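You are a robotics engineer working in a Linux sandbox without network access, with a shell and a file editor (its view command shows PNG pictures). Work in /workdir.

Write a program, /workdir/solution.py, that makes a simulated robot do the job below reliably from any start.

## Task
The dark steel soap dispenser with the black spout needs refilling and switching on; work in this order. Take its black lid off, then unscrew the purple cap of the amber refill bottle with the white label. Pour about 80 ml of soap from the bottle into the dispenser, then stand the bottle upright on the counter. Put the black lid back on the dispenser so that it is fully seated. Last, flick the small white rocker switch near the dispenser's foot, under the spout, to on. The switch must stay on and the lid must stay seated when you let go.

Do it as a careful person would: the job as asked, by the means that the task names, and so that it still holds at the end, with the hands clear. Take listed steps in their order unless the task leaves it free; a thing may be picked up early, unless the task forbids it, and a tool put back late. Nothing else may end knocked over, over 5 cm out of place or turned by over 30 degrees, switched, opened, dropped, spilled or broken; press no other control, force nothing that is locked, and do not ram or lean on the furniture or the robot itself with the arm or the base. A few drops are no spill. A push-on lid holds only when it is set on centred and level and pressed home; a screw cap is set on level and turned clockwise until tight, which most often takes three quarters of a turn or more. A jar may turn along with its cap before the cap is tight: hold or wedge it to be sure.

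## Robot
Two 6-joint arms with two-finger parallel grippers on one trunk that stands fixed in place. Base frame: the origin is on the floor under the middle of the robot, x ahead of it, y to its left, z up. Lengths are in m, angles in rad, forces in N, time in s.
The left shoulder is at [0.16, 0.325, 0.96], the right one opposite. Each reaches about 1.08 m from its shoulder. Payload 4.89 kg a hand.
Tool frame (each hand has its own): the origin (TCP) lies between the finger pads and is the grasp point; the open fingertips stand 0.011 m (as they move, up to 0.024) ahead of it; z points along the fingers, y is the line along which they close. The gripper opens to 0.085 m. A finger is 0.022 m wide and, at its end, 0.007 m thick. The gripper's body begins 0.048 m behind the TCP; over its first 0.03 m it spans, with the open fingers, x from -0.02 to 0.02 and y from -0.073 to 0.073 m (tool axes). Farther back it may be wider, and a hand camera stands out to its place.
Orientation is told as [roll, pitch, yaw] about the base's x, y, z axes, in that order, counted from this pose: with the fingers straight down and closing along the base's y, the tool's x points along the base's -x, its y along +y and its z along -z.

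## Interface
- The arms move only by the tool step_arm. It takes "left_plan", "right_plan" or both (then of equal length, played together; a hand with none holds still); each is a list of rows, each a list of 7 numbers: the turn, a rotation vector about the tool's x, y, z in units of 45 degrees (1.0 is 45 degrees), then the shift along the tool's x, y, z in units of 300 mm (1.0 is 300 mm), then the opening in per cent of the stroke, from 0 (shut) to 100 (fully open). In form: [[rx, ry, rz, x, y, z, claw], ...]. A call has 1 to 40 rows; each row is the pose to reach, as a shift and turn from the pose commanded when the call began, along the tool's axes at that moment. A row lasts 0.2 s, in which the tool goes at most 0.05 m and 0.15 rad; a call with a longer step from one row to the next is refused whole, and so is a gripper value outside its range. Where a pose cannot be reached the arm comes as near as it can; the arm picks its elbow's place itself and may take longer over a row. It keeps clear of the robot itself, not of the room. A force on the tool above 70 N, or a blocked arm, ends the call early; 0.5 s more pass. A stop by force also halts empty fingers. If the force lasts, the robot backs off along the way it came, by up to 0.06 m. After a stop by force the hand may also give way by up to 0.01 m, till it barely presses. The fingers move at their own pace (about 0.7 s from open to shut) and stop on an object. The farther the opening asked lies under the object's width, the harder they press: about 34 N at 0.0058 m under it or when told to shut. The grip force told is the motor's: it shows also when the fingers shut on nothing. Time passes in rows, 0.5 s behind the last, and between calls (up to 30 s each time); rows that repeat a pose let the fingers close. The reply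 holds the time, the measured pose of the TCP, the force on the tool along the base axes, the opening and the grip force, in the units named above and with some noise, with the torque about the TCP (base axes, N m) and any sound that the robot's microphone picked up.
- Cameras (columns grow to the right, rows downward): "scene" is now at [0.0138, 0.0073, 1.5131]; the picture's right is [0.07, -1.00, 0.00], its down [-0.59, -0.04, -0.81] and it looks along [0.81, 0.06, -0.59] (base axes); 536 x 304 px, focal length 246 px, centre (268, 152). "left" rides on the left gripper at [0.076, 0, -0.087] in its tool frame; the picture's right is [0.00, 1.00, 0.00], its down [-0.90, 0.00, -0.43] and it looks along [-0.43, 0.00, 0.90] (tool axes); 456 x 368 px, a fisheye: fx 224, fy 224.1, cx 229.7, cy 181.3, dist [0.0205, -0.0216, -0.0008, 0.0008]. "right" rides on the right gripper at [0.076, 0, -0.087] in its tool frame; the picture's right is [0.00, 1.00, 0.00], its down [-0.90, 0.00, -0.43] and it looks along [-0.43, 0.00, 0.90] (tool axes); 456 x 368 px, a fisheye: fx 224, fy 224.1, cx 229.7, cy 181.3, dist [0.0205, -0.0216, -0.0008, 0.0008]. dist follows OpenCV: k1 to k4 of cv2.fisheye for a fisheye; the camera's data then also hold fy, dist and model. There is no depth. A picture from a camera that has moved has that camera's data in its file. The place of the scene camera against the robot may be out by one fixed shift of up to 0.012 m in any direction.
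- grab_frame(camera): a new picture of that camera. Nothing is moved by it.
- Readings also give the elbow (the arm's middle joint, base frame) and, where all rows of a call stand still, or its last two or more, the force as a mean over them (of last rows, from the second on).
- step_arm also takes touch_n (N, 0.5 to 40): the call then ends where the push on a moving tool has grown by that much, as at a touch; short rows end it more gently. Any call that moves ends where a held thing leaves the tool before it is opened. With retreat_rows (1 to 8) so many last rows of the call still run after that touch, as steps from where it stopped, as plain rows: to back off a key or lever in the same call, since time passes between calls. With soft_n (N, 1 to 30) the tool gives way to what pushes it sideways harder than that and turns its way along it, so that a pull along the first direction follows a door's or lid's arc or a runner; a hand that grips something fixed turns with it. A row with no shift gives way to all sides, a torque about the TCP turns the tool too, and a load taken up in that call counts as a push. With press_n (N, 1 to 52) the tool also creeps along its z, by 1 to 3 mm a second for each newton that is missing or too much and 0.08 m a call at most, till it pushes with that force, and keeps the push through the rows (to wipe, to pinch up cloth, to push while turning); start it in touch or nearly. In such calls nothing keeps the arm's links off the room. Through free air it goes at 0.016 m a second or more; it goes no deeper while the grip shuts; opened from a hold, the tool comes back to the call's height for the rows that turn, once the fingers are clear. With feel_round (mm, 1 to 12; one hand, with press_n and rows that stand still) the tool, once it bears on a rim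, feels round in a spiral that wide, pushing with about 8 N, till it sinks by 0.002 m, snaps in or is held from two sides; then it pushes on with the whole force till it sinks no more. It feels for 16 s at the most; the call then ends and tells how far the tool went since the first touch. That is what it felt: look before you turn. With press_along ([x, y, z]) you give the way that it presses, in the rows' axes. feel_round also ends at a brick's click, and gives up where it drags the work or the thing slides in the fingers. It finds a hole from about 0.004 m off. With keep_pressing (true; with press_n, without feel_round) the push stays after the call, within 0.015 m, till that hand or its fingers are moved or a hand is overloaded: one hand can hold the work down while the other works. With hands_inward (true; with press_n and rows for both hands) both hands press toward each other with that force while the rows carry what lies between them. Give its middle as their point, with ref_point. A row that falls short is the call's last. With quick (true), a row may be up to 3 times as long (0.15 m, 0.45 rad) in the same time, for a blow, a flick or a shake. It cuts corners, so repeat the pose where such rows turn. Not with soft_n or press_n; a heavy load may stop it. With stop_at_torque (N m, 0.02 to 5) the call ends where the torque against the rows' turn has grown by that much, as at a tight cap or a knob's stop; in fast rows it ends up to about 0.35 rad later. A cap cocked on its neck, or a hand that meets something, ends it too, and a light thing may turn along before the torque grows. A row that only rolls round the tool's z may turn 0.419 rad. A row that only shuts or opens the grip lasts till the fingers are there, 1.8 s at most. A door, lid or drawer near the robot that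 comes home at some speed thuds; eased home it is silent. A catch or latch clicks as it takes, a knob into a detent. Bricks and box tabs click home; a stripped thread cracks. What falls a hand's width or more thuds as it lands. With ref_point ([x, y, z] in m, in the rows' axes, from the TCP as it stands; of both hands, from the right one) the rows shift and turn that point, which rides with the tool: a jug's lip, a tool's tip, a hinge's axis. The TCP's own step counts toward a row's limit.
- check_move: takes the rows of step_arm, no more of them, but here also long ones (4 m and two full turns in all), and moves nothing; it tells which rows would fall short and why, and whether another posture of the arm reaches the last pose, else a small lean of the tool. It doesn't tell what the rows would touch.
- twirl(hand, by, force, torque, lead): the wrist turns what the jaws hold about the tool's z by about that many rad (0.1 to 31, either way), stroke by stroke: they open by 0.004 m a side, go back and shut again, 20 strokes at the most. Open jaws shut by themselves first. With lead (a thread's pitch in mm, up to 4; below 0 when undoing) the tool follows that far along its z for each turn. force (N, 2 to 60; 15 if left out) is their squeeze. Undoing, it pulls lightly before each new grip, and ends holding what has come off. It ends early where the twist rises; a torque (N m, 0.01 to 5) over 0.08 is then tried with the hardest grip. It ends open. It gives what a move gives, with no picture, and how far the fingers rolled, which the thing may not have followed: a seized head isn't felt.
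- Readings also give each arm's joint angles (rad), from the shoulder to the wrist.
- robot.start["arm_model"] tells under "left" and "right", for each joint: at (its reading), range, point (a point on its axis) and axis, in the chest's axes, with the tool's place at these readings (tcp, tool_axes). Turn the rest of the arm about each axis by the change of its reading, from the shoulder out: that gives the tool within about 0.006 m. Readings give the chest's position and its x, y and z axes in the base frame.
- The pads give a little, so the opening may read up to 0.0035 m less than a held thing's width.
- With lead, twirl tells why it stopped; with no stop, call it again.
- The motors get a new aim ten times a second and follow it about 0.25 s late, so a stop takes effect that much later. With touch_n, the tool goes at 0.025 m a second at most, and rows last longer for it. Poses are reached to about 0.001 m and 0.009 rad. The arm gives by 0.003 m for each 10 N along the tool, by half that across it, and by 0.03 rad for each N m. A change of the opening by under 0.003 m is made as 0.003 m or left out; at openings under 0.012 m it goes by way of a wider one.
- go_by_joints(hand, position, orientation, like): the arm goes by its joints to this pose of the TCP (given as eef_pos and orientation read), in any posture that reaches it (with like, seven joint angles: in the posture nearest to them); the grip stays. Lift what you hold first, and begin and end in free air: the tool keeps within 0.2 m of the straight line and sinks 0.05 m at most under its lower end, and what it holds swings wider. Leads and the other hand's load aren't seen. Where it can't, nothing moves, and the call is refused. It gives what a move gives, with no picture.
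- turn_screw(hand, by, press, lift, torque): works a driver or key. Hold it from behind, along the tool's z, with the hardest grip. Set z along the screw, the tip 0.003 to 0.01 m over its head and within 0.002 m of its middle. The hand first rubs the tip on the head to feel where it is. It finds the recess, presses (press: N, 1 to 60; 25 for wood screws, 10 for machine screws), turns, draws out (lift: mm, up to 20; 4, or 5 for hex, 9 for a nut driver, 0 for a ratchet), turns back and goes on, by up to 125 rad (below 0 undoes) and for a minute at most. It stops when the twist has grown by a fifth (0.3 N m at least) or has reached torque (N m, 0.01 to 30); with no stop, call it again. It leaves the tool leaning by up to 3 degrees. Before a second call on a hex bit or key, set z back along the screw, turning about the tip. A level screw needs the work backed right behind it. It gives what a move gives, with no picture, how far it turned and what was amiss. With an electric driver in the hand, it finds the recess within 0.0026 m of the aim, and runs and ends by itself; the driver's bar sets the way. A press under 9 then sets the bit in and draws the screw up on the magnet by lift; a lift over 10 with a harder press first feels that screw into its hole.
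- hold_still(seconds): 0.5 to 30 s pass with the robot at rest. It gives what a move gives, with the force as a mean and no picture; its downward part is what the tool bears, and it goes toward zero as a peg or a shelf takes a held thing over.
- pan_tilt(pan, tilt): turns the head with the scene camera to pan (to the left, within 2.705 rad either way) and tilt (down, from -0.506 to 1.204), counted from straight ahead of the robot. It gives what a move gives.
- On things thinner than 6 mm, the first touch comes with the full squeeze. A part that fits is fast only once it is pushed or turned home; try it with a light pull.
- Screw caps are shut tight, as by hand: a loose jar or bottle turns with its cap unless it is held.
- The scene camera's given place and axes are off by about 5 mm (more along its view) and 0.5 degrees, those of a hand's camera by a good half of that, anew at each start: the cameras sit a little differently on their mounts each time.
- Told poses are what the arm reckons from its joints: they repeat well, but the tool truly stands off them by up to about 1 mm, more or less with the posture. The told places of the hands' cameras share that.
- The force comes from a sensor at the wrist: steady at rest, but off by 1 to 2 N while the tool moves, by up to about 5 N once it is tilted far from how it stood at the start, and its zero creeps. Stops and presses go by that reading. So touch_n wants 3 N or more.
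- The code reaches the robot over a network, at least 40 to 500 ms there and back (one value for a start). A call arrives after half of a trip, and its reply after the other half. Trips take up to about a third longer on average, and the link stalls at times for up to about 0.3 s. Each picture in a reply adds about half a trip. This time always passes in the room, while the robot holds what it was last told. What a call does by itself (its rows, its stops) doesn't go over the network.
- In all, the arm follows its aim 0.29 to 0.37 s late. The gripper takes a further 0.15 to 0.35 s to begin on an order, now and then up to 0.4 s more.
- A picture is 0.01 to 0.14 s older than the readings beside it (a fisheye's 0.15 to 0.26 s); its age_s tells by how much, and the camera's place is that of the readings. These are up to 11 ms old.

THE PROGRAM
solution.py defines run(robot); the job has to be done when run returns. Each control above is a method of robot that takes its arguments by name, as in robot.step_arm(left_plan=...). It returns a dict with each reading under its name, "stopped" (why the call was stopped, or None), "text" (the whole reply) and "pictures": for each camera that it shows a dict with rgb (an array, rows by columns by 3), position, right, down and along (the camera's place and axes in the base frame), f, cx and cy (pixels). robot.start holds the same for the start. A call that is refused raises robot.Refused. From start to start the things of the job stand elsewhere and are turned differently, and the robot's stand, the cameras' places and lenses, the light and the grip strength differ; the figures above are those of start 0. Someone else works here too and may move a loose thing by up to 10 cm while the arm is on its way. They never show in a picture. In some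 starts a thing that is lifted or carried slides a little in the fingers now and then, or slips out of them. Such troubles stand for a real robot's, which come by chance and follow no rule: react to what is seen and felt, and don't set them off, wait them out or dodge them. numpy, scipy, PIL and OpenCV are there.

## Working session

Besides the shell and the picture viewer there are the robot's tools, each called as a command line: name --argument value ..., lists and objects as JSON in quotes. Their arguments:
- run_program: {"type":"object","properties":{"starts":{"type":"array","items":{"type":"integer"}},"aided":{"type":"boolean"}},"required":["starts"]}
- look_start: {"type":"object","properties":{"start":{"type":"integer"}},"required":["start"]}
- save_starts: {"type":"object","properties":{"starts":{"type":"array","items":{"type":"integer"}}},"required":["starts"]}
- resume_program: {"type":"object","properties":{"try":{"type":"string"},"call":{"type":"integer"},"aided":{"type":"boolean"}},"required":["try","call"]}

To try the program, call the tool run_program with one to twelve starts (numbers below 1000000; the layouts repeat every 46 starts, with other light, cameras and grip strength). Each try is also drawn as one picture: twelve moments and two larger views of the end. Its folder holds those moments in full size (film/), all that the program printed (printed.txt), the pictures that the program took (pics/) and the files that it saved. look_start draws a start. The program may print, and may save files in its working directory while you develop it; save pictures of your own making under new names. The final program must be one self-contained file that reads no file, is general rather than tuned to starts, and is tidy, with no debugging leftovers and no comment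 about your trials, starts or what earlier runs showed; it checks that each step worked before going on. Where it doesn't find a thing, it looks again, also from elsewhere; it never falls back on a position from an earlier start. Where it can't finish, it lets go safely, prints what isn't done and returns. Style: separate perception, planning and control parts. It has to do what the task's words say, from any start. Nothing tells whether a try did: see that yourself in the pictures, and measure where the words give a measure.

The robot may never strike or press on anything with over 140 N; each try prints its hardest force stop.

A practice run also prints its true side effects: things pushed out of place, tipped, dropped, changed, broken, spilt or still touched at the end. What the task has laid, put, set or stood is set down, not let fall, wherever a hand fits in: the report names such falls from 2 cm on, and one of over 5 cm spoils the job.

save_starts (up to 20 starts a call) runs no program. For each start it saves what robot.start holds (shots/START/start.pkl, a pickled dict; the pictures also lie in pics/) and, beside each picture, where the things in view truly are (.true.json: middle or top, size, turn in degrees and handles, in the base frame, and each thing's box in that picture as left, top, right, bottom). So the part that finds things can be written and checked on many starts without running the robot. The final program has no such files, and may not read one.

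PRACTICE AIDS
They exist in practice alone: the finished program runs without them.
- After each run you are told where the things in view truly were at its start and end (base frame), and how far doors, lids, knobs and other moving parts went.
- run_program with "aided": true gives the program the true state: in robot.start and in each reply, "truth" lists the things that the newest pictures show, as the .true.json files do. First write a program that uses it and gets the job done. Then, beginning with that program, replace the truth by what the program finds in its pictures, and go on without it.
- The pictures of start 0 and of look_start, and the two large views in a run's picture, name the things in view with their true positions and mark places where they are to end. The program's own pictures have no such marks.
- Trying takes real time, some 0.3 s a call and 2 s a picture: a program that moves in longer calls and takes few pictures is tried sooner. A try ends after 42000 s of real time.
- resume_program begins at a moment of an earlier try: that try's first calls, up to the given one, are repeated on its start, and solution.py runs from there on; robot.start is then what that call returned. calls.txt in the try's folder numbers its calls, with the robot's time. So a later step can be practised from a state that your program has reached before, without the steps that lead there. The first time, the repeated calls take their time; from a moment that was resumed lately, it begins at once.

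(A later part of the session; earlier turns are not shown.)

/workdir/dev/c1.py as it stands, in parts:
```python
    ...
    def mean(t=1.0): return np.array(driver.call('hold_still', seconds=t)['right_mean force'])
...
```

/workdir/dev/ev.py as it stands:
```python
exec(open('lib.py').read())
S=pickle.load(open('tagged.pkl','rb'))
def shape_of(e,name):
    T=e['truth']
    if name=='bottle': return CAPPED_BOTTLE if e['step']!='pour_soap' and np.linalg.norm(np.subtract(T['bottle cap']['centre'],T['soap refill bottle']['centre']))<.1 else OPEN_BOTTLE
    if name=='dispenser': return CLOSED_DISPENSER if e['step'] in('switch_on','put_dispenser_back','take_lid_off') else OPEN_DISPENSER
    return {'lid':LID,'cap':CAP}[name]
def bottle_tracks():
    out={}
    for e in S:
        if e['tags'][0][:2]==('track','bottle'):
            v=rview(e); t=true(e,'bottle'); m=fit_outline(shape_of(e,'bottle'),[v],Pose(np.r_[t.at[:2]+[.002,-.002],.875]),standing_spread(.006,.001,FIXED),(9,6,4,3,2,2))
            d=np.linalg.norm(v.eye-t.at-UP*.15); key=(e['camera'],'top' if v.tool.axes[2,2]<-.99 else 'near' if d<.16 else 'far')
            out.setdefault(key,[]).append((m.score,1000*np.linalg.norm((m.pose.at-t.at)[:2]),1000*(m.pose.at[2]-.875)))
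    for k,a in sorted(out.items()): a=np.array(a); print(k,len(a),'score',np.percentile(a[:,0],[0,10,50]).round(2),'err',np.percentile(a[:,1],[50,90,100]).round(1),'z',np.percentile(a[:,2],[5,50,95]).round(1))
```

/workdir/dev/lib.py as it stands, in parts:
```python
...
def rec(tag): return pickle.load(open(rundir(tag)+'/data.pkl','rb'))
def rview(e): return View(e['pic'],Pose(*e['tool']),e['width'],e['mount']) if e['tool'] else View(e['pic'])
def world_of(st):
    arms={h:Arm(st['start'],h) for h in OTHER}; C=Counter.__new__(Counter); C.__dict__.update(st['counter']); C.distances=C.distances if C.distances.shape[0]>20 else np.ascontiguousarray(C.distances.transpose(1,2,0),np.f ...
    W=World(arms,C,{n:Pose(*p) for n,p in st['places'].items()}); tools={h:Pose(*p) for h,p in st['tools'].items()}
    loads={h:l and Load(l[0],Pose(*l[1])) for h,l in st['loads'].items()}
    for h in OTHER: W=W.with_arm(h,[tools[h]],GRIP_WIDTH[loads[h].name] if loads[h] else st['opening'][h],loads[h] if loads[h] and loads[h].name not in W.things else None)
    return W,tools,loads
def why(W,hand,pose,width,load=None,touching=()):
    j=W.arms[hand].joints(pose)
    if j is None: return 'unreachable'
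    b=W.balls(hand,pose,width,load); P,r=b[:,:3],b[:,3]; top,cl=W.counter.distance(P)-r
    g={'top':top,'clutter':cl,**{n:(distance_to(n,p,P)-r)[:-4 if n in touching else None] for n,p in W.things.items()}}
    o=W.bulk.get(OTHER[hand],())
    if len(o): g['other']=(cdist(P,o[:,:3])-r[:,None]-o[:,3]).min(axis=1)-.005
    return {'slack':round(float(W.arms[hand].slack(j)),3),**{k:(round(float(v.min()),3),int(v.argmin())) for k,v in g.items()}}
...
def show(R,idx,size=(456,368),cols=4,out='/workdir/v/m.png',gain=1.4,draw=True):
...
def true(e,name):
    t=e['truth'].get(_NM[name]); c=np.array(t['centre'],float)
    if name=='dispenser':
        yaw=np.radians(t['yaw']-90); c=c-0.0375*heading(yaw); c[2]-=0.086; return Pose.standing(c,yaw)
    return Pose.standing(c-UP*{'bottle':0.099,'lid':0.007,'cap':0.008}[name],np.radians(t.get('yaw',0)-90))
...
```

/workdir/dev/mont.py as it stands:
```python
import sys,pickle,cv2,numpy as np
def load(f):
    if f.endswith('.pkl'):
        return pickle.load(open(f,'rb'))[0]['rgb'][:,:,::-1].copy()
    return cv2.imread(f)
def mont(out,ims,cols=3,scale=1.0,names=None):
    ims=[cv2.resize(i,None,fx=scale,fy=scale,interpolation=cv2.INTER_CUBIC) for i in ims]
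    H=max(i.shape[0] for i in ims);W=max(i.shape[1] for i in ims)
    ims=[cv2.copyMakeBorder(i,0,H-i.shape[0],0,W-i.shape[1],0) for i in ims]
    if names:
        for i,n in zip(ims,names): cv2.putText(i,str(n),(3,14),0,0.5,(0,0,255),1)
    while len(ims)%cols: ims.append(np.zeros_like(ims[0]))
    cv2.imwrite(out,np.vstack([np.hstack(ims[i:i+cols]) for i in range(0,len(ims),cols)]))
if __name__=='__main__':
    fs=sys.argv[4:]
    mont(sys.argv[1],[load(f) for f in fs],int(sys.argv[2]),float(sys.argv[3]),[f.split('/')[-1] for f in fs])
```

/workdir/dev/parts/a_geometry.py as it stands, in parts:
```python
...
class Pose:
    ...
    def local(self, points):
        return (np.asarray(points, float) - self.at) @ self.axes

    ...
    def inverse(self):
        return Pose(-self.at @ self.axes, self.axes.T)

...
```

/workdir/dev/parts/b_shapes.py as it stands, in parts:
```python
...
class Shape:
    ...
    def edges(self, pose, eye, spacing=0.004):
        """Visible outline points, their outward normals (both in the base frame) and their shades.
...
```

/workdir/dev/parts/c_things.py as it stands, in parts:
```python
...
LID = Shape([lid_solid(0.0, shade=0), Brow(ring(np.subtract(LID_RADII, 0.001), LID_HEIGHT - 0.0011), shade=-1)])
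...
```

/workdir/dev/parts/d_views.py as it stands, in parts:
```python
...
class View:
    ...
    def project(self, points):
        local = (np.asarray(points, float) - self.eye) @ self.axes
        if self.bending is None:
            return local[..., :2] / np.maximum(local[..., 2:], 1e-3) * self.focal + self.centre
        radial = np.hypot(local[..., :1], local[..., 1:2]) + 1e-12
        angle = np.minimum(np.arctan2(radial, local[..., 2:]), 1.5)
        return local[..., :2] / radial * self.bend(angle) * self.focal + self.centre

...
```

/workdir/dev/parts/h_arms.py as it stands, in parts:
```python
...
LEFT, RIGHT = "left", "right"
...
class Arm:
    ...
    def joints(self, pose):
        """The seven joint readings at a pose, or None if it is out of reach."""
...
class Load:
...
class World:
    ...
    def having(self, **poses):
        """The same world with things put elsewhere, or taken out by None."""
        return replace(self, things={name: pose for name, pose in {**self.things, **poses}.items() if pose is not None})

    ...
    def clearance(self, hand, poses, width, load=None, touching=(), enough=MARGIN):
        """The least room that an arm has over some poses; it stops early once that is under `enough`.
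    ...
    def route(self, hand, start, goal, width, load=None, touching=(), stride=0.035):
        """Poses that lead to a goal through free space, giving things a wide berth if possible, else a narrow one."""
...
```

```bash
cd /workdir/dev; sed -n '/== take_lid/,/== unscrew/p' ../runs/029_start11/log.txt | cut -c1-190 | head -60; echo ......; sed -n '/== seat_lid/,$p' ../runs/029_start11/log.txt | grep -v '\] bear' | cut -c1-190 | head -70; ls ../runs/029_start11 ../runs/029_start11/film
```

```text
[12 21] == take_lid_off
[14 32] track dispenser right v5 s 0.65 sh 1.00 err [0.3, -2.4, -0.9] yaw -1.6 lean 0.0 
[16 34] track dispenser right v6 s 0.65 sh 1.00 err [-0.3, -2.2, -0.4] yaw -0.8 lean 0.0 
[18 38] track dispenser right v7 s 0.60 sh 0.99 err [-0.4, -1.9, -0.2] yaw -0.2 lean 0.0 
[20 43] track dispenser right v8 s 0.50 sh 0.57 err [-0.3, -1.1, -0.2] yaw -0.2 lean 0.0 
[22 48] close right dispenser 0.0717 z [0.56, 0.82, -0.14] x [0.08, 0.11, 0.99] F [-2.3, -4.5, 2.8]
[24 51] track dispenser left v9 s 0.61 sh 1.00 err [-0.3, -0.6, -0.2] yaw -1.5 lean 0.0 
[26 53] track dispenser left v10 s 0.66 sh 0.97 err [-0.1, -0.4, -0.2] yaw -0.1 lean 0.0 
[28 56] track dispenser left v11 s 0.72 sh 0.98 err [0.2, -0.5, -0.2] yaw -0.3 lean 0.0 
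[30 60] track dispenser left v12 s 0.67 sh 0.94 err [0.2, -0.4, -0.2] yaw -0.3 lean 0.0 
[32 64] close left lid 0.0683 z [0.17, 0.02, -0.98] x [-0.98, -0.1, -0.17] F [-0.4, 0.9, 0.5]
[33 64]    moved dispenser lid [1.0, 0.0, 35.0] -84.0 -84.0
[33 70]     step_arm None ['heard: pop'] 
[34 70] load lid v13 s 0.54 sh 0.87 w 0.0683 err [-1.7, -0.1, 0.1] yaw -1.1 lean 0.2 seat [3.0, 0.4, 20.8]
[35 70] load lid v14 s 0.60 sh 0.86 w 0.0683 err [-2.1, 0.1, 0.6] yaw -2.0 lean 0.3 seat [3.2, 0.7, 20.3]
[36 75]     step_arm stopped in row 11 (left hand): the held thing left the tool; the commanded pose is now the ['heard: thud'] 
[36 75] SETBACK the left hand was stopped: stopped in row 11 (left hand): the held thing left the tool; the commanded pose is now the measured one  ['set_down', 'travel', 'try_travel', 'foll
[50 107] find dispenser True s 0.61 err [-1.3, -0.1, -0.2] yaw 0.5 lean 0.0
[53 107] find bottle True s 0.89 err [1.8, -2.1, -0.2] yaw  lean 0.0
[59 117] find lid True s 0.74 err [1.0, -0.7, -0.2] yaw -4.5 lean 0.0
[59 117] recovered
[59 117] == take_lid_off
[59 117] == unscrew_cap
......
[135 308] == seat_lid
[137 314] track lid left v56 s 0.57 sh 1.00 err [0.9, -0.5, -0.3] yaw -0.7 lean 0.0 
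[139 317] track lid left v57 s 0.62 sh 1.00 err [1.0, -0.7, -0.3] yaw 0.2 lean 0.0 
[141 320] track lid left v58 s 0.62 sh 1.00 err [1.0, -1.1, -0.3] yaw 0.2 lean 0.0 
[143 325] close left lid 0.0697 z [-0.0, -0.0, -1.0] x [0.58, -0.82, 0.0] F [0.9, 0.4, 2.6]
[144 325]    moved dispenser lid [1.0, 0.0, 8.0] -145.0 -145.0
[145 327] load lid v59 s 0.62 sh 0.87 w 0.0697 err [0.7, -1.4, 2.5] yaw -0.5 lean 0.1 seat [-0.6, -0.0, 18.3]
[146 327] load lid v60 s 0.65 sh 0.87 w 0.0697 err [1.0, -1.7, 3.1] yaw -0.5 lean 0.1 seat [-0.2, -0.1, 17.7]
[151 339] about dispenser left v61 0.45 -> 0.45 [-0.0, 1.0, -1.0]
[151 339] track dispenser left v63 s 0.40 sh 1.00 err [0.1, -0.2, -0.3] yaw 0.6 lean 0.0 2.2s
[152 339] load lid v64 s 0.60 sh 0.88 w 0.0697 err [1.3, 0.2, 2.5] yaw -1.2 lean 0.3 seat [-0.6, -0.2, 18.0]
[156 345] about dispenser left v65 0.49 -> 0.49 [-0.0, -0.0, -0.0]
[156 345] track dispenser left v67 s 0.13 sh 1.00 err [0.0, -0.3, -0.3] yaw 0.0 lean 0.0 2.3s
[157 345] load lid v68 s 0.62 sh 0.87 w 0.0697 err [1.8, -0.3, 2.7] yaw -1.6 lean 0.2 seat [-0.7, 0.0, 17.8]
[159 352] track dispenser left v69 s 0.70 sh 0.62 err [-0.2, -0.4, -0.3] yaw 0.2 lean 0.0 
[160 352] load lid v70 s 0.64 sh 0.88 w 0.0697 err [1.5, 0.1, 2.8] yaw -1.2 lean 0.4 seat [-0.5, 0.0, 17.5]
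[177 384] load lid v71 s 0.68 sh 0.86 w 0.0697 err [0.8, -0.1, 2.2] yaw -0.8 lean 0.2 seat [-1.0, -0.1, 15.0]
[192 412] load lid v72 s 0.68 sh 0.86 w 0.0697 err [1.6, 0.5, 2.9] yaw -0.9 lean 0.1 seat [-0.1, 0.1, 14.3]
[208 440] load lid v73 s 0.66 sh 0.86 w 0.0697 err [2.0, -0.8, 3.1] yaw -0.5 lean 0.4 seat [-0.1, 0.6, 13.8]
[224 470] load lid v74 s 0.66 sh 0.85 w 0.0697 err [2.7, -0.2, 2.8] yaw -2.1 lean 0.2 seat [0.2, 0.5, 13.4]
[240 499] load lid v75 s 0.70 sh 0.85 w 0.0697 err [2.2, 0.4, 3.2] yaw -3.7 lean 0.2 seat [0.0, 0.6, 13.0]
[257 530] SLID lid [-0.1, -0.8, -0.7] 2.8 s 0.69
[257 530] load lid v76 s 0.69 sh 0.85 w 0.0697 err [1.4, -0.0, 2.6] yaw -0.7 lean 0.3 seat [-0.1, -0.2, 12.3]
[272 559] SETBACK the lid does not snap on  ['seat_lid']
[274 560] load lid v77 s 0.70 sh 0.84 w 0.0697 err [1.6, -0.0, 2.7] yaw -0.2 lean 0.3 seat [0.0, -0.4, 11.9]
[276 567] load lid v78 s 0.62 sh 0.83 w 0.0692 err [1.5, 1.1, 2.1] yaw 6.1 lean 0.2 seat [0.5, -0.9, 10.4]
[277 570] set down left [0.79, 0.016, 0.875] -174.0 F [0.4, 0.1, 0.9] 0.3s
[288 596] find dispenser True s 0.62 err [-1.0, -0.5, -0.3] yaw 0.2 lean 0.0
[291 596] find bottle True s 0.89 err [1.4, -1.6, -0.3] yaw  lean 0.0
[301 615] find lid True s 0.88 err [0.3, -0.5, -0.3] yaw -179.9 lean 0.0
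[307 622] find cap True s 0.90 err [0.5, -1.3, -0.3] yaw  lean 0.0
[307 622] recovered
[307 622] == seat_lid
[309 626] track lid left v96 s 0.61 sh 1.00 err [0.2, -0.7, -0.3] yaw 176.4 lean 0.0 
[313 629] about lid left v97 0.49 -> 0.49 [-0.0, 0.0, 1.0]
[313 629] track lid left v99 s 0.44 sh 1.00 err [-1.1, -0.1, -0.3] yaw 179.7 lean 0.0 
[315 634] track lid left v100 s 0.51 sh 1.00 err [-1.2, -0.2, -0.3] yaw -179.5 lean 0.0 
[317 638] track lid left v101 s 0.60 sh 1.00 err [-1.6, -0.1, -0.3] yaw -179.7 lean 0.0 
[319 642] close left lid 0.0697 z [0.0, -0.0, -1.0] x [-1.0, -0.0, 0.0] F [0.2, 0.5, 0.9]
[320 642]    moved dispenser lid [0.0, 0.0, 8.0] -90.0 -90.0
[321 644] load lid v102 s 0.58 sh 0.87 w 0.0697 err [-1.7, -0.2, 2.1] yaw 178.9 lean 0.0 seat [0.5, -0.0, 17.9]
[322 644] load lid v103 s 0.61 sh 0.86 w 0.0697 err [-2.1, -0.0, 2.7] yaw 178.9 lean 0.0 seat [0.9, 0.1, 17.3]
[326 653] about dispenser left v104 0.43 -> 0.43 [1.0, -0.0, -1.0]
[326 653] track dispenser left v106 s 0.14 sh 1.00 err [-0.2, -0.7, -0.3] yaw -0.5 lean 0.0 2.5s
[327 653] load lid v107 s 0.62 sh 0.87 w 0.0697 err [1.5, 0.5, 2.0] yaw 178.1 lean 0.1 seat [0.6, -0.1, 17.7]
[331 660] about dispenser left v108 0.49 -> 0.49 [0.0, 0.0, -0.0]
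[331 660] track dispenser left v110 s 0.14 sh 0.96 err [-0.2, -0.4, -0.3] yaw -0.4 lean 0.0 2.5s
[332 660] load lid v111 s 0.58 sh 0.88 w 0.0697 err [2.0, 0.5, 1.6] yaw 179.1 lean 0.2 seat [1.0, -0.3, 17.9]
[334 666] track dispenser left v112 s 0.68 sh 0.61 err [-0.6, -0.5, -0.3] yaw -0.1 lean 0.0 
[335 666] load lid v113 s 0.63 sh 0.88 w 0.0697 err [1.5, 0.4, 2.5] yaw 179.1 lean 0.1 seat [0.8, -0.1, 17.5]
[351 697] load lid v114 s 0.64 sh 0.86 w 0.0697 err [1.1, -0.1, 1.6] yaw 179.9 lean 0.2 seat [0.5, -0.1, 14.9]
[367 727] load lid v115 s 0.66 sh 0.85 w 0.0697 err [1.1, -0.0, 2.3] yaw 179.6 lean 0.3 seat [0.9, 0.1, 14.2]
[383 756] load lid v116 s 0.68 sh 0.86 w 0.0697 err [2.0, 0.0, 2.7] yaw 179.0 lean 0.1 seat [0.8, 0.4, 14.0]
[399 785] load lid v117 s 0.66 sh 0.85 w 0.0697 err [1.5, 0.3, 2.2] yaw 178.0 lean 0.3 seat [1.0, 0.3, 13.6]
[415 814] load lid v118 s 0.69 sh 0.85 w 0.0697 err [1.5, 0.5, 2.9] yaw 177.5 lean 0.3 seat [0.9, 0.1, 13.2]
[431 843] load lid v119 s 0.64 sh 0.85 w 0.0697 err [1.6, 0.3, 2.2] yaw 179.1 lean 0.2 seat [1.3, -0.2, 12.6]
[446 872] SETBACK the lid does not snap on  ['seat_lid']
[448 873] load lid v120 s 0.69 sh 0.85 w 0.0697 err [1.1, 0.5, 2.6] yaw -179.5 lean 0.3 seat [1.1, -0.5, 12.1]
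[450 880] load lid v121 s 0.63 sh 0.84 w 0.0697 err [1.2, 0.9, 3.1] yaw -178.9 lean 0.2 seat [1.1, -0.4, 12.1]
[451 883] set down left [0.789, 0.016, 0.875] -174.0 F [0.1, 0.1, 1.6] 0.3s
[462 910] find dispenser True s 0.61 err [-1.7, -0.2, -0.3] yaw 0.9 lean 0.0
[465 910] find bottle True s 0.89 err [1.3, -1.8, -0.3] yaw  lean 0.0
[475 929] find lid True s 0.88 err [-0.1, 0.1, -2.3] yaw 1.1 lean 0.0
[481 936] find cap True s 0.88 err [0.3, -1.1, -0.3] yaw  lean 0.0
[481 936] recovered
[481 936] == seat_lid
[483 941] track lid left v139 s 0.57 sh 1.00 err [-1.3, 0.5, -2.3] yaw -1.3 lean 0.0 
[485 943] track lid left v140 s 0.51 sh 1.00 err [-1.7, 0.6, -2.3] yaw 0.3 lean 0.0 
[487 946] track lid left v141 s 0.52 sh 1.00 err [-1.7, 0.4, -2.3] yaw 0.7 lean 0.0 
[489 950] track lid left v142 s 0.58 sh 1.00 err [-1.7, 0.3, -2.3] yaw 0.1 lean 0.0 
../runs/029_start11:
calls.txt
data.pkl
film
film.png
log.txt
pics
printed.txt
solution.py

../runs/029_start11/film:
00_0s.png
01_51s.png
02_102s.png
03_139s.png
04_253s.png
05_366s.png
06_562s.png
07_630s.png
08_735s.png
09_859s.png
10_929s.png
11_1044s.png
```

```bash
cd /workdir/dev; cat > x.py <<'E'
exec(open('lib.py').read())
R=rec('029_start11')
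for i in (12,13,14,17,22,23,24,25,56,58,59,70,71):
    e=R['views'][i]; print(i,e['n'],e['camera'],e['truth'].get('dispenser lid'))
show(R,[13,14,56,58,59,70,71,76],draw=False)
E
python3 x.py; cat ../runs/029_start11/printed.txt; sed -n 30,40p ../runs/029_start11/calls.txt | cut -c1-250
```

```text
12 30 left {'name': 'dispenser lid', 'centre': [0.831, 0.134, 1.032], 'size': [0.07, 0.056, 0.014], 'yaw': -84.0, 'tilt': 0, 'foot_top_z': [1.025, 1.039]}
13 34 left {'name': 'dispenser lid', 'centre': [0.832, 0.134, 1.067], 'size': [0.07, 0.056, 0.014], 'yaw': -84.0, 'tilt': 0, 'foot_top_z': [1.06, 1.074]}
14 35 left {'name': 'dispenser lid', 'centre': [0.832, 0.134, 1.067], 'size': [0.07, 0.056, 0.014], 'yaw': -84.0, 'tilt': 0, 'foot_top_z': [1.06, 1.074]}
17 47 left {'name': 'dispenser lid', 'centre': [0.785, 0.376, 0.882], 'size': [0.07, 0.056, 0.014], 'yaw': -145.0, 'tilt': 180, 'foot_top_z': [0.875, 0.889]}
22 54 scene {'name': 'dispenser lid', 'centre': [0.785, 0.376, 0.882], 'size': [0.07, 0.056, 0.014], 'yaw': -145.0, 'tilt': 180, 'foot_top_z': [0.875, 0.889]}
23 55 right {'name': 'dispenser lid', 'centre': [0.785, 0.376, 0.882], 'size': [0.07, 0.056, 0.014], 'yaw': -145.0, 'tilt': 180, 'foot_top_z': [0.875, 0.889]}
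24 56 left {'name': 'dispenser lid', 'centre': [0.785, 0.376, 0.882], 'size': [0.07, 0.056, 0.014], 'yaw': -145.0, 'tilt': 180, 'foot_top_z': [0.875, 0.889]}
25 58 left {'name': 'dispenser lid', 'centre': [0.785, 0.376, 0.882], 'size': [0.07, 0.056, 0.014], 'yaw': -145.0, 'tilt': 180, 'foot_top_z': [0.875, 0.889]}
56 137 left {'name': 'dispenser lid', 'centre': [0.785, 0.376, 0.882], 'size': [0.07, 0.056, 0.014], 'yaw': -145.0, 'tilt': 180, 'foot_top_z': [0.875, 0.889]}
58 141 left {'name': 'dispenser lid', 'centre': [0.785, 0.376, 0.882], 'size': [0.07, 0.056, 0.014], 'yaw': -145.0, 'tilt': 180, 'foot_top_z': [0.875, 0.889]}
59 145 left {'name': 'dispenser lid', 'centre': [0.786, 0.376, 0.889], 'size': [0.07, 0.056, 0.014], 'yaw': -145.0, 'tilt': 180, 'foot_top_z': [0.882, 0.897]}
70 160 left {'name': 'dispenser lid', 'centre': [0.83, 0.133, 1.053], 'size': [0.07, 0.056, 0.014], 'yaw': -82.0, 'tilt': 179, 'foot_top_z': [1.046, 1.061]}
71 177 left {'name': 'dispenser lid', 'centre': [0.83, 0.133, 1.037], 'size': [0.07, 0.056, 0.014], 'yaw': -83.0, 'tilt': 179, 'foot_top_z': [1.03, 1.045]}
Stopped: the lid did not meet the rim. Not done: put the lid back on; flick the switch on; leave the dispenser where it stood, with the hands clear.
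30 60.1 s grab_frame
31 62.0 s step_arm
32 64.1 s step_arm
33 70.3 s step_arm
34 70.7 s grab_frame
35 71.5 s grab_frame
36 74.8 s step_arm
37 77.5 s step_arm
38 79.7 s step_arm
39 82.3 s step_arm
40 84.3 s step_arm
```

View /workdir/v/m.png

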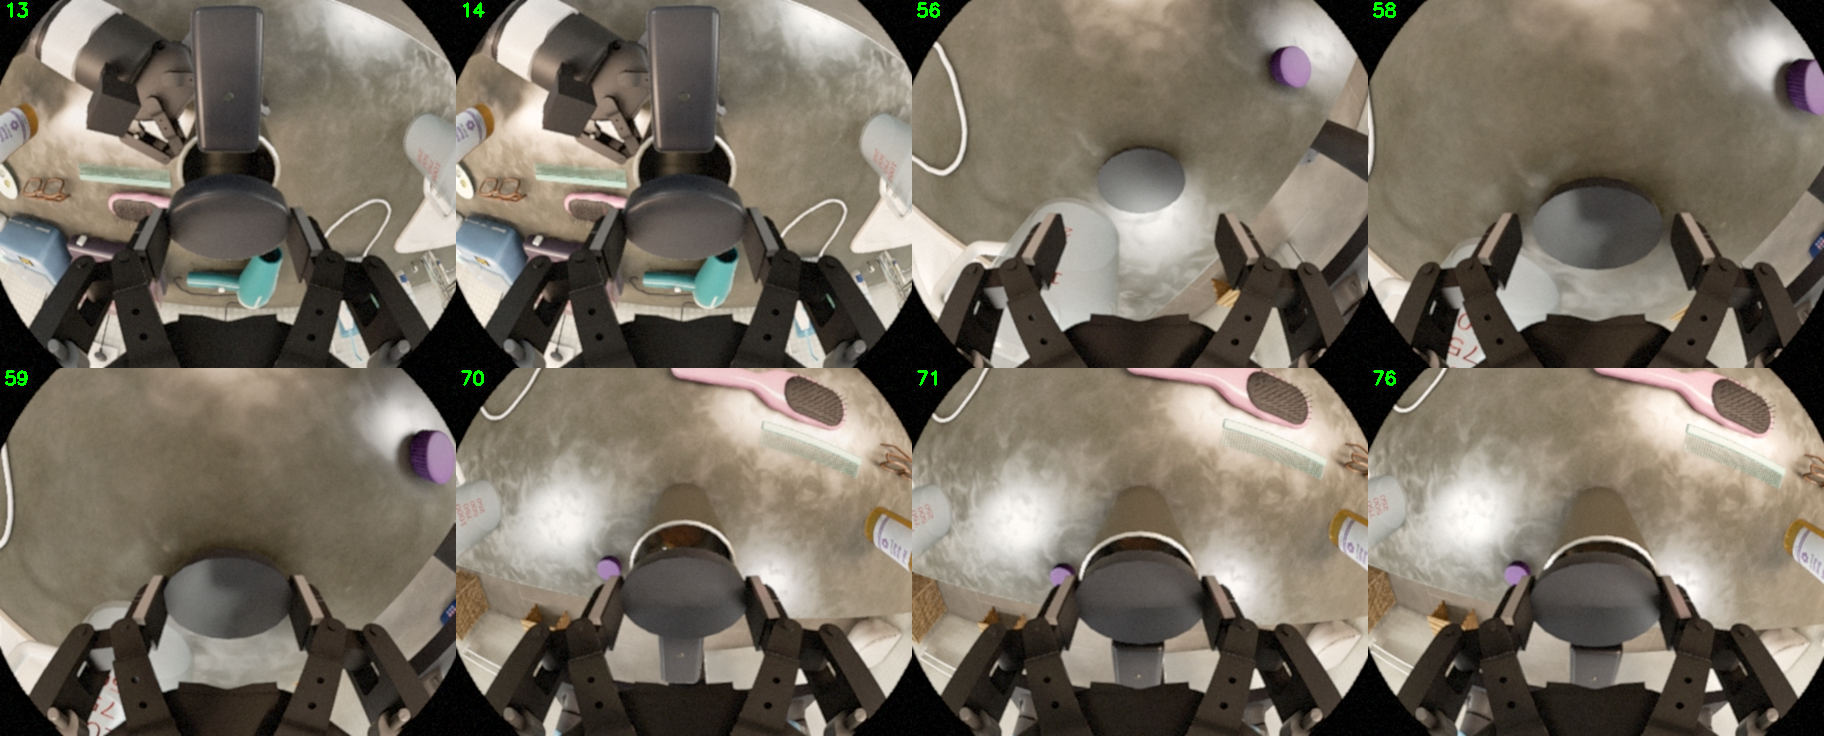

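```bash
cd /workdir/dev; for d in ../runs/02[0-9]_*; do echo -n "$(basename $d): "; grep -h 'close left lid' $d/log.txt | awk '{printf "%s(%s) ", $6, $10}'; echo; done | grep '(' | tail -40; grep -l "left the tool" ../runs/*/log.txt; sed -n '/^\[489/,$p' ../runs/029_start11/log.txt | grep -v '\] bear' | cut -c1-170 | head -30
cat > x.py <<'E'
exec(open('lib.py').read())
R=rec('029_start11')
for i in (121,139,142,143,145,150):
    e=R['views'][i]; print(i,e['n'],e['camera'],e['truth'].get('dispenser lid'))
show(R,[121,139,142,143,144,145,149,150],draw=False)
E
python3 x.py
```

```text
022_start0: 0.0689(-1.0]) 0.0684(-0.99]) 
022_start13: 0.0689(-1.0]) 
022_start8: 0.0686(-1.0]) 
024_start0: 0.0689(-1.0]) 0.0684(-0.98]) 
024_start1: 0.0677(-0.87]) 
024_start13: 0.0689(-1.0]) 0.0689(-1.0]) 
024_start8: 0.0686(-1.0]) 0.0686(-1.0]) 
025_start1: 0.0679(-0.87]) 0.0677(-0.87]) 
025_start10: 0.0671(-0.86]) 0.0684(-0.99]) 
025_start2: 0.0691(-1.0]) 0.0688(-1.0]) 
025_start5: 0.0688(-1.0]) 0.0692(-1.0]) 
025_start6: 0.0684(-0.98]) 
025_start9: 0.0672(-0.86]) 0.0684(-1.0]) 
026_start11: 0.068(-0.98]) 0.068(-0.98]) 
026_start12: 0.0684(-0.99]) 0.0684(-0.98]) 
026_start14: 0.0689(-1.0]) 0.0689(-1.0]) 
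026_start15: 0.0669(-0.87]) 
026_start3: 0.0684(-1.0]) 
026_start4: 0.0672(-0.87]) 
026_start6: 0.0676(-0.86]) 0.0684(-0.99]) 
026_start7: 0.0683(-0.98]) 0.0689(-1.0]) 
029_start11: 0.0683(-0.98]) 0.0697(-1.0]) 0.0697(-1.0]) 0.0697(-1.0]) 
029_start12: 0.0679(-0.99]) 0.0679(-0.98]) 
029_start15: 0.0663(-0.74]) 0.0676(-0.94]) 
029_start26: 0.067(-0.75]) 0.0662(-0.74]) 
029_start27: 0.0688(-1.0]) 0.0688(-1.0]) 
029_start28: 0.0684(-1.0]) 0.0688(-1.0]) 
029_start3: 0.0684(-1.0]) 0.0688(-1.0]) 
029_start4: 0.0665(-0.74]) 0.0675(-0.94]) 
../runs/029_start11/log.txt
[489 950] track lid left v142 s 0.58 sh 1.00 err [-1.7, 0.3, -2.3] yaw 0.1 lean 0.0 
[491 954] close left lid 0.0697 z [-0.0, 0.0, -1.0] x [-0.99, -0.11, -0.0] F [0.6, 1.2, 3.1]
[492 954]    moved dispenser lid [-1.0, 0.0, 7.0] 95.0 95.0
[493 956] load lid v143 s 0.53 sh 0.88 w 0.0697 err [-0.9, 0.1, 2.2] yaw 0.4 lean 0.0 seat [0.8, -0.3, 18.4]
[494 956] load lid v144 s 0.61 sh 0.87 w 0.0697 err [-1.3, -0.1, 2.8] yaw -0.1 lean 0.0 seat [1.1, -0.5, 17.8]
[498 965] about dispenser left v145 0.39 -> 0.39 [1.0, 0.0, -1.0]
[498 965] track dispenser left v147 s 0.21 sh 0.95 err [-0.1, 0.0, -0.3] yaw 0.6 lean 0.0 2.6s
[499 965] load lid v148 s 0.17 sh 0.85 w 0.068 err [1.7, -0.1, -5.5] yaw 12.0 lean 0.2 seat [1.1, -0.5, 17.8]
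[503 972] about dispenser left v149 0.47 -> 0.47 [-0.0, -0.0, -0.0]
[503 972] track dispenser left v151 s 0.31 sh 1.00 err [-0.3, -0.2, -0.3] yaw -0.1 lean 0.0 2.6s
[504 972] load lid v152 s 0.23 sh 0.86 w 0.068 err [2.0, 0.7, -5.9] yaw 11.5 lean 0.4 seat [1.1, -0.5, 17.8]
[506 979] track dispenser left v153 s 0.64 sh 0.61 err [-0.6, -0.1, -0.3] yaw 0.2 lean 0.0 
[507 979] load lid v154 s 0.18 sh 0.85 w 0.068 err [6.4, 0.8, -9.9] yaw 12.0 lean 0.2 seat [1.1, -0.5, 17.8]
[523 1009] SLID lid [0.5, -0.3, 18.5] 1.0 s 0.46
[523 1009] load lid v155 s 0.46 sh 1.00 w 0.068 err [8.7, 1.0, -29.1] yaw 15.4 lean 0.3 seat [1.7, -0.8, 36.3]
[526 1018] SETBACK the lid did not meet the rim  ['seat_lid', '<genexpr>', 'press_lid']
[527 1018] load lid v156 s 0.33 sh 1.00 w 0.068 err [8.9, 0.9, -29.6] yaw 15.1 lean 0.2 seat [1.7, -0.8, 36.3]
[529 1025] load lid v157 s 0.12 sh 1.00 w 0.0675 err [11.7, 0.6, -32.1] yaw 15.1 lean 0.1 seat [1.7, -0.8, 36.3]
121 450 left {'name': 'dispenser lid', 'centre': [0.788, 0.015, 0.887], 'size': [0.07, 0.056, 0.014], 'yaw': 96.0, 'tilt': 179, 'foot_top_z': [0.879, 0.895]}
139 483 left {'name': 'dispenser lid', 'centre': [0.788, 0.015, 0.884], 'size': [0.07, 0.056, 0.014], 'yaw': 96.0, 'tilt': 179, 'foot_top_z': [0.876, 0.892]}
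142 489 left {'name': 'dispenser lid', 'centre': [0.788, 0.015, 0.884], 'size': [0.07, 0.056, 0.014], 'yaw': 96.0, 'tilt': 179, 'foot_top_z': [0.876, 0.892]}
143 493 left {'name': 'dispenser lid', 'centre': [0.787, 0.015, 0.889], 'size': [0.07, 0.056, 0.014], 'yaw': 95.0, 'tilt': 180, 'foot_top_z': [0.882, 0.896]}
145 496 left {'name': 'dispenser lid', 'centre': [0.778, 0.126, 1.077], 'size': [0.07, 0.056, 0.014], 'yaw': -95.0, 'tilt': 175, 'foot_top_z': [1.067, 1.088]}
150 502 scene {'name': 'dispenser lid', 'centre': [0.794, 0.129, 1.066], 'size': [0.07, 0.056, 0.014], 'yaw': -95.0, 'tilt': 175, 'foot_top_z': [1.056, 1.077]}
```

View /workdir/v/m.png

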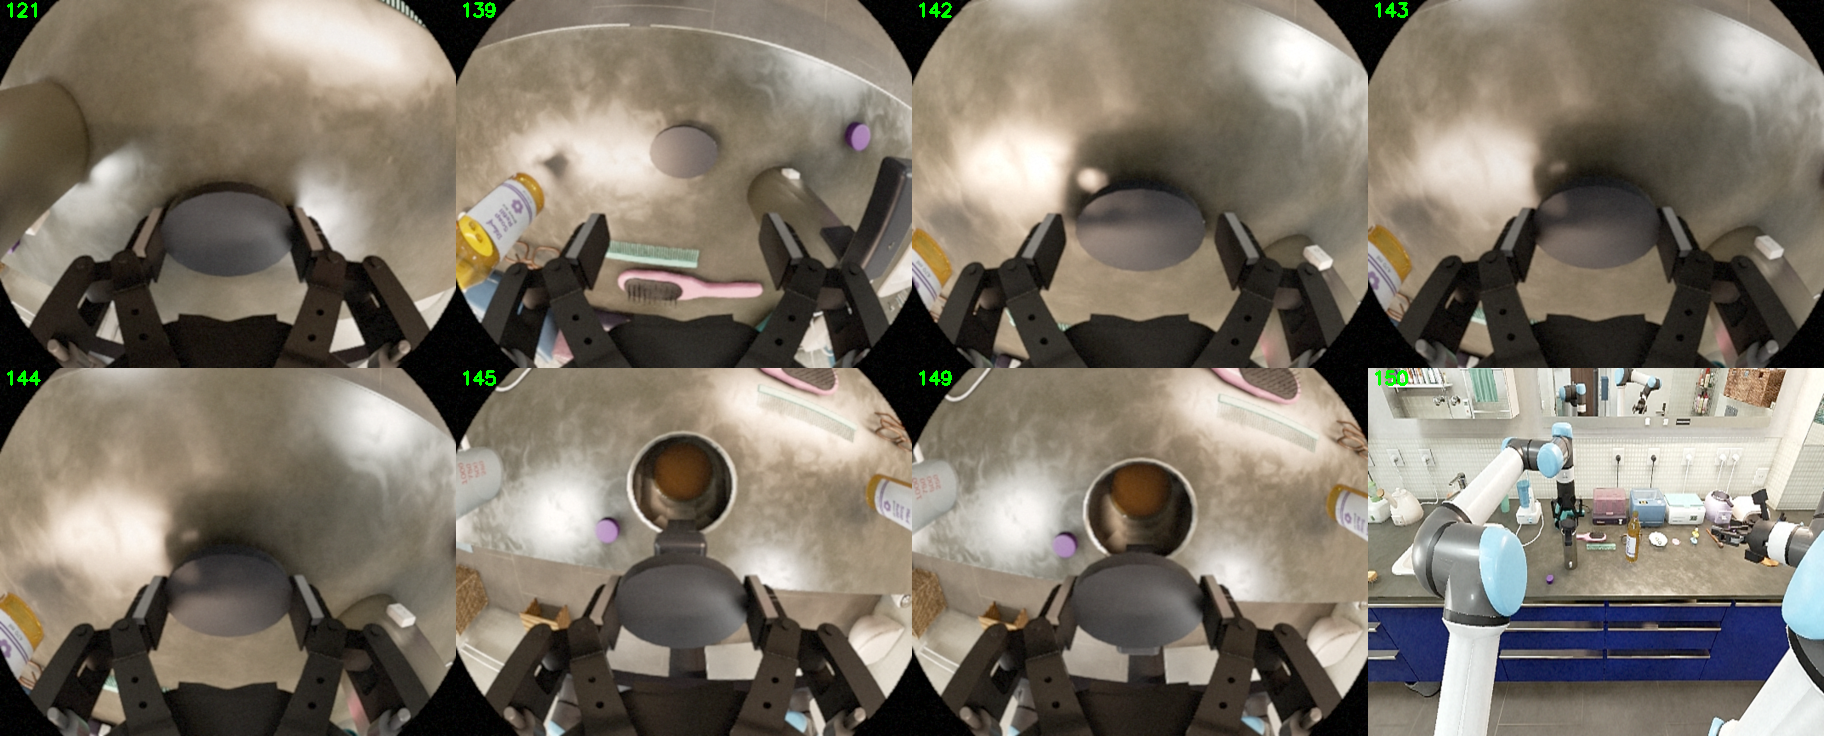

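```bash
cd /workdir/dev; cat > x.py <<'E'
exec(open('lib.py').read())
R=rec('029_start11')
st=[s for n,name,s in R['states'] if name=='seat_lid'][2]
W,tools,loads=world_of(st)
a=Pose(*R['views'][144]['tool']); b=Pose(*R['views'][145]['tool'])
tag=R['views'][144]['tags'][0]; load=Load('lid',a.inverse()@Pose(tag[2],tag[3]))
W=W.having(lid=None)
p=W.route(LEFT,a,b,.0697,load,(),.02)
d=W.things['dispenser']
print([W.clearance(LEFT,[q],.0697,load) for q in (a,b)], len(p))
for q in p: print(d.local((q@load.seat).at), round(float(np.degrees(q.yaw))), why(W,LEFT,q,.0697,load)['dispenser'], W.arms[LEFT].joints(q)[6].round(2))
E
python3 x.py; sed -n 493,499p ../runs/029_start11/calls.txt
```

```text
[np.float64(0.013297611261014263), np.float64(0.013468652072818022)] 34
[0.0579 0.1127 0.0101] -174 (0.025, 36) 0.45
[0.0579 0.1127 0.0301] -174 (0.025, 36) 0.45
[0.0579 0.1127 0.0501] -174 (0.025, 36) 0.45
[0.0579 0.1127 0.07  ] -174 (0.023, 36) 0.45
[0.0579 0.1127 0.09  ] -174 (0.024, 36) 0.45
[0.0579 0.1127 0.11  ] -174 (0.029, 36) 0.45
[0.0579 0.1127 0.1299] -174 (0.033, 38) 0.45
[0.0579 0.1127 0.1499] -174 (0.043, 38) 0.45
[0.0579 0.1127 0.1699] -174 (0.047, 42) 0.45
[0.0579 0.1127 0.1898] -174 (0.053, 42) 0.45
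[0.0578 0.1079 0.1898] 179 (0.05, 42) 0.32
[0.0576 0.1032 0.1898] 171 (0.047, 42) 0.18
[0.0574 0.0984 0.1898] 164 (0.043, 42) 0.05
[0.0571 0.0937 0.1898] 156 (0.04, 42) -0.09
[0.0569 0.089  0.1898] 149 (0.038, 42) -0.22
[0.0566 0.0842 0.1898] 142 (0.036, 42) -0.36
[0.0563 0.0795 0.1898] 134 (0.035, 42) -0.49
[0.056  0.0748 0.1898] 127 (0.034, 42) -0.62
[0.0557 0.0701 0.1898] 119 (0.034, 3) -0.76
[0.0554 0.0654 0.1898] 112 (0.03, 4) -0.89
[0.055  0.0607 0.1898] 105 (0.027, 4) -1.03
[0.0547 0.0561 0.1898] 97 (0.024, 4) -1.16
[0.0543 0.0514 0.1898] 90 (0.021, 4) -1.3
[0.0539 0.0468 0.1898] 82 (0.02, 4) -1.43
[0.0536 0.0422 0.1898] 75 (0.018, 5) -1.57
[0.0532 0.0376 0.1898] 67 (0.018, 5) -1.7
[0.0528 0.0331 0.1898] 60 (0.018, 4) -1.84
[0.0524 0.0285 0.1898] 53 (0.018, 4) -1.97
[0.0521 0.024  0.1898] 45 (0.018, 5) -2.11
[0.0517 0.0195 0.1898] 38 (0.018, 5) -2.24
[0.0514 0.0151 0.1898] 30 (0.018, 5) -2.38
[0.0511 0.0106 0.1898] 23 (0.018, 6) -2.51
[0.0508 0.0061 0.1898] 16 (0.018, 5) -2.65
[0.0505 0.0017 0.1898] 8 (0.018, 7) -2.78
493 956.5 s grab_frame
494 957.1 s grab_frame
495 965.4 s step_arm
496 965.8 s grab_frame
497 966.4 s grab_frame
498 967.0 s grab_frame
499 970.1 s grab_frame
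```

```bash
cd /workdir/dev; cat x2.py; cat > x.py <<'E'
exec(open('lib.py').read())
R=rec('029_start11')
ims=[]
def crop(e,k=5):
    v=rview(e); t=true(e,'lid'); P=LID.edges(t,v.eye,.006)[0]; c=v.project(P).mean(0).astype(int)
    im=(255*(v.rgb[max(c[1]-55,0):c[1]+55,max(c[0]-75,0):c[0]+75,::-1]/255.)**(1/1.8)).astype(np.uint8)
    return cv2.resize(im,(600,440),interpolation=cv2.INTER_CUBIC)
ims=[crop(R['views'][i]) for i in (57,58,101)]
R2=rec('026_start11'); idx=[i for i,e in enumerate(R2['views']) if e['step']=='seat_lid' and e['camera']=='left'][:4]
ims+=[crop(R2['views'][i]) for i in idx[1:]]
cv2.imwrite('/workdir/v/m.png',np.vstack([np.hstack(ims[:3]),np.hstack(ims[3:])]))
E
python3 x.py
```

```text
exec(open('ev.py').read())
out={}
for e in S:
    t=e['tags'][-1]
    if t[0]=='load' and t[1] in('lid','dispenser') :
        v=rview(e); p=Pose(t[2],t[3]); n=t[1]; m=fit_held(n,shape_of(e,n),v,p); T=true(e,n)
        if np.linalg.norm(T.at-p.at)<.012: out.setdefault(n,[]).append([*(1000*v.tool.axes.T@(p.at-T.at)),*(1000*v.tool.axes.T@(m.pose.at-T.at)),np.degrees(m.pose.lean),m.score,57.3*wrap(p.yaw-T.yaw),57.3*wrap(m.pose.yaw-T.yaw)])
for n,A in out.items(): A=np.array(A); print(n,len(A)); print(np.median(A,0).round(1)); print(np.percentile(abs(A),90,axis=0).round(1)); print(abs(A).max(0).round(1))
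```

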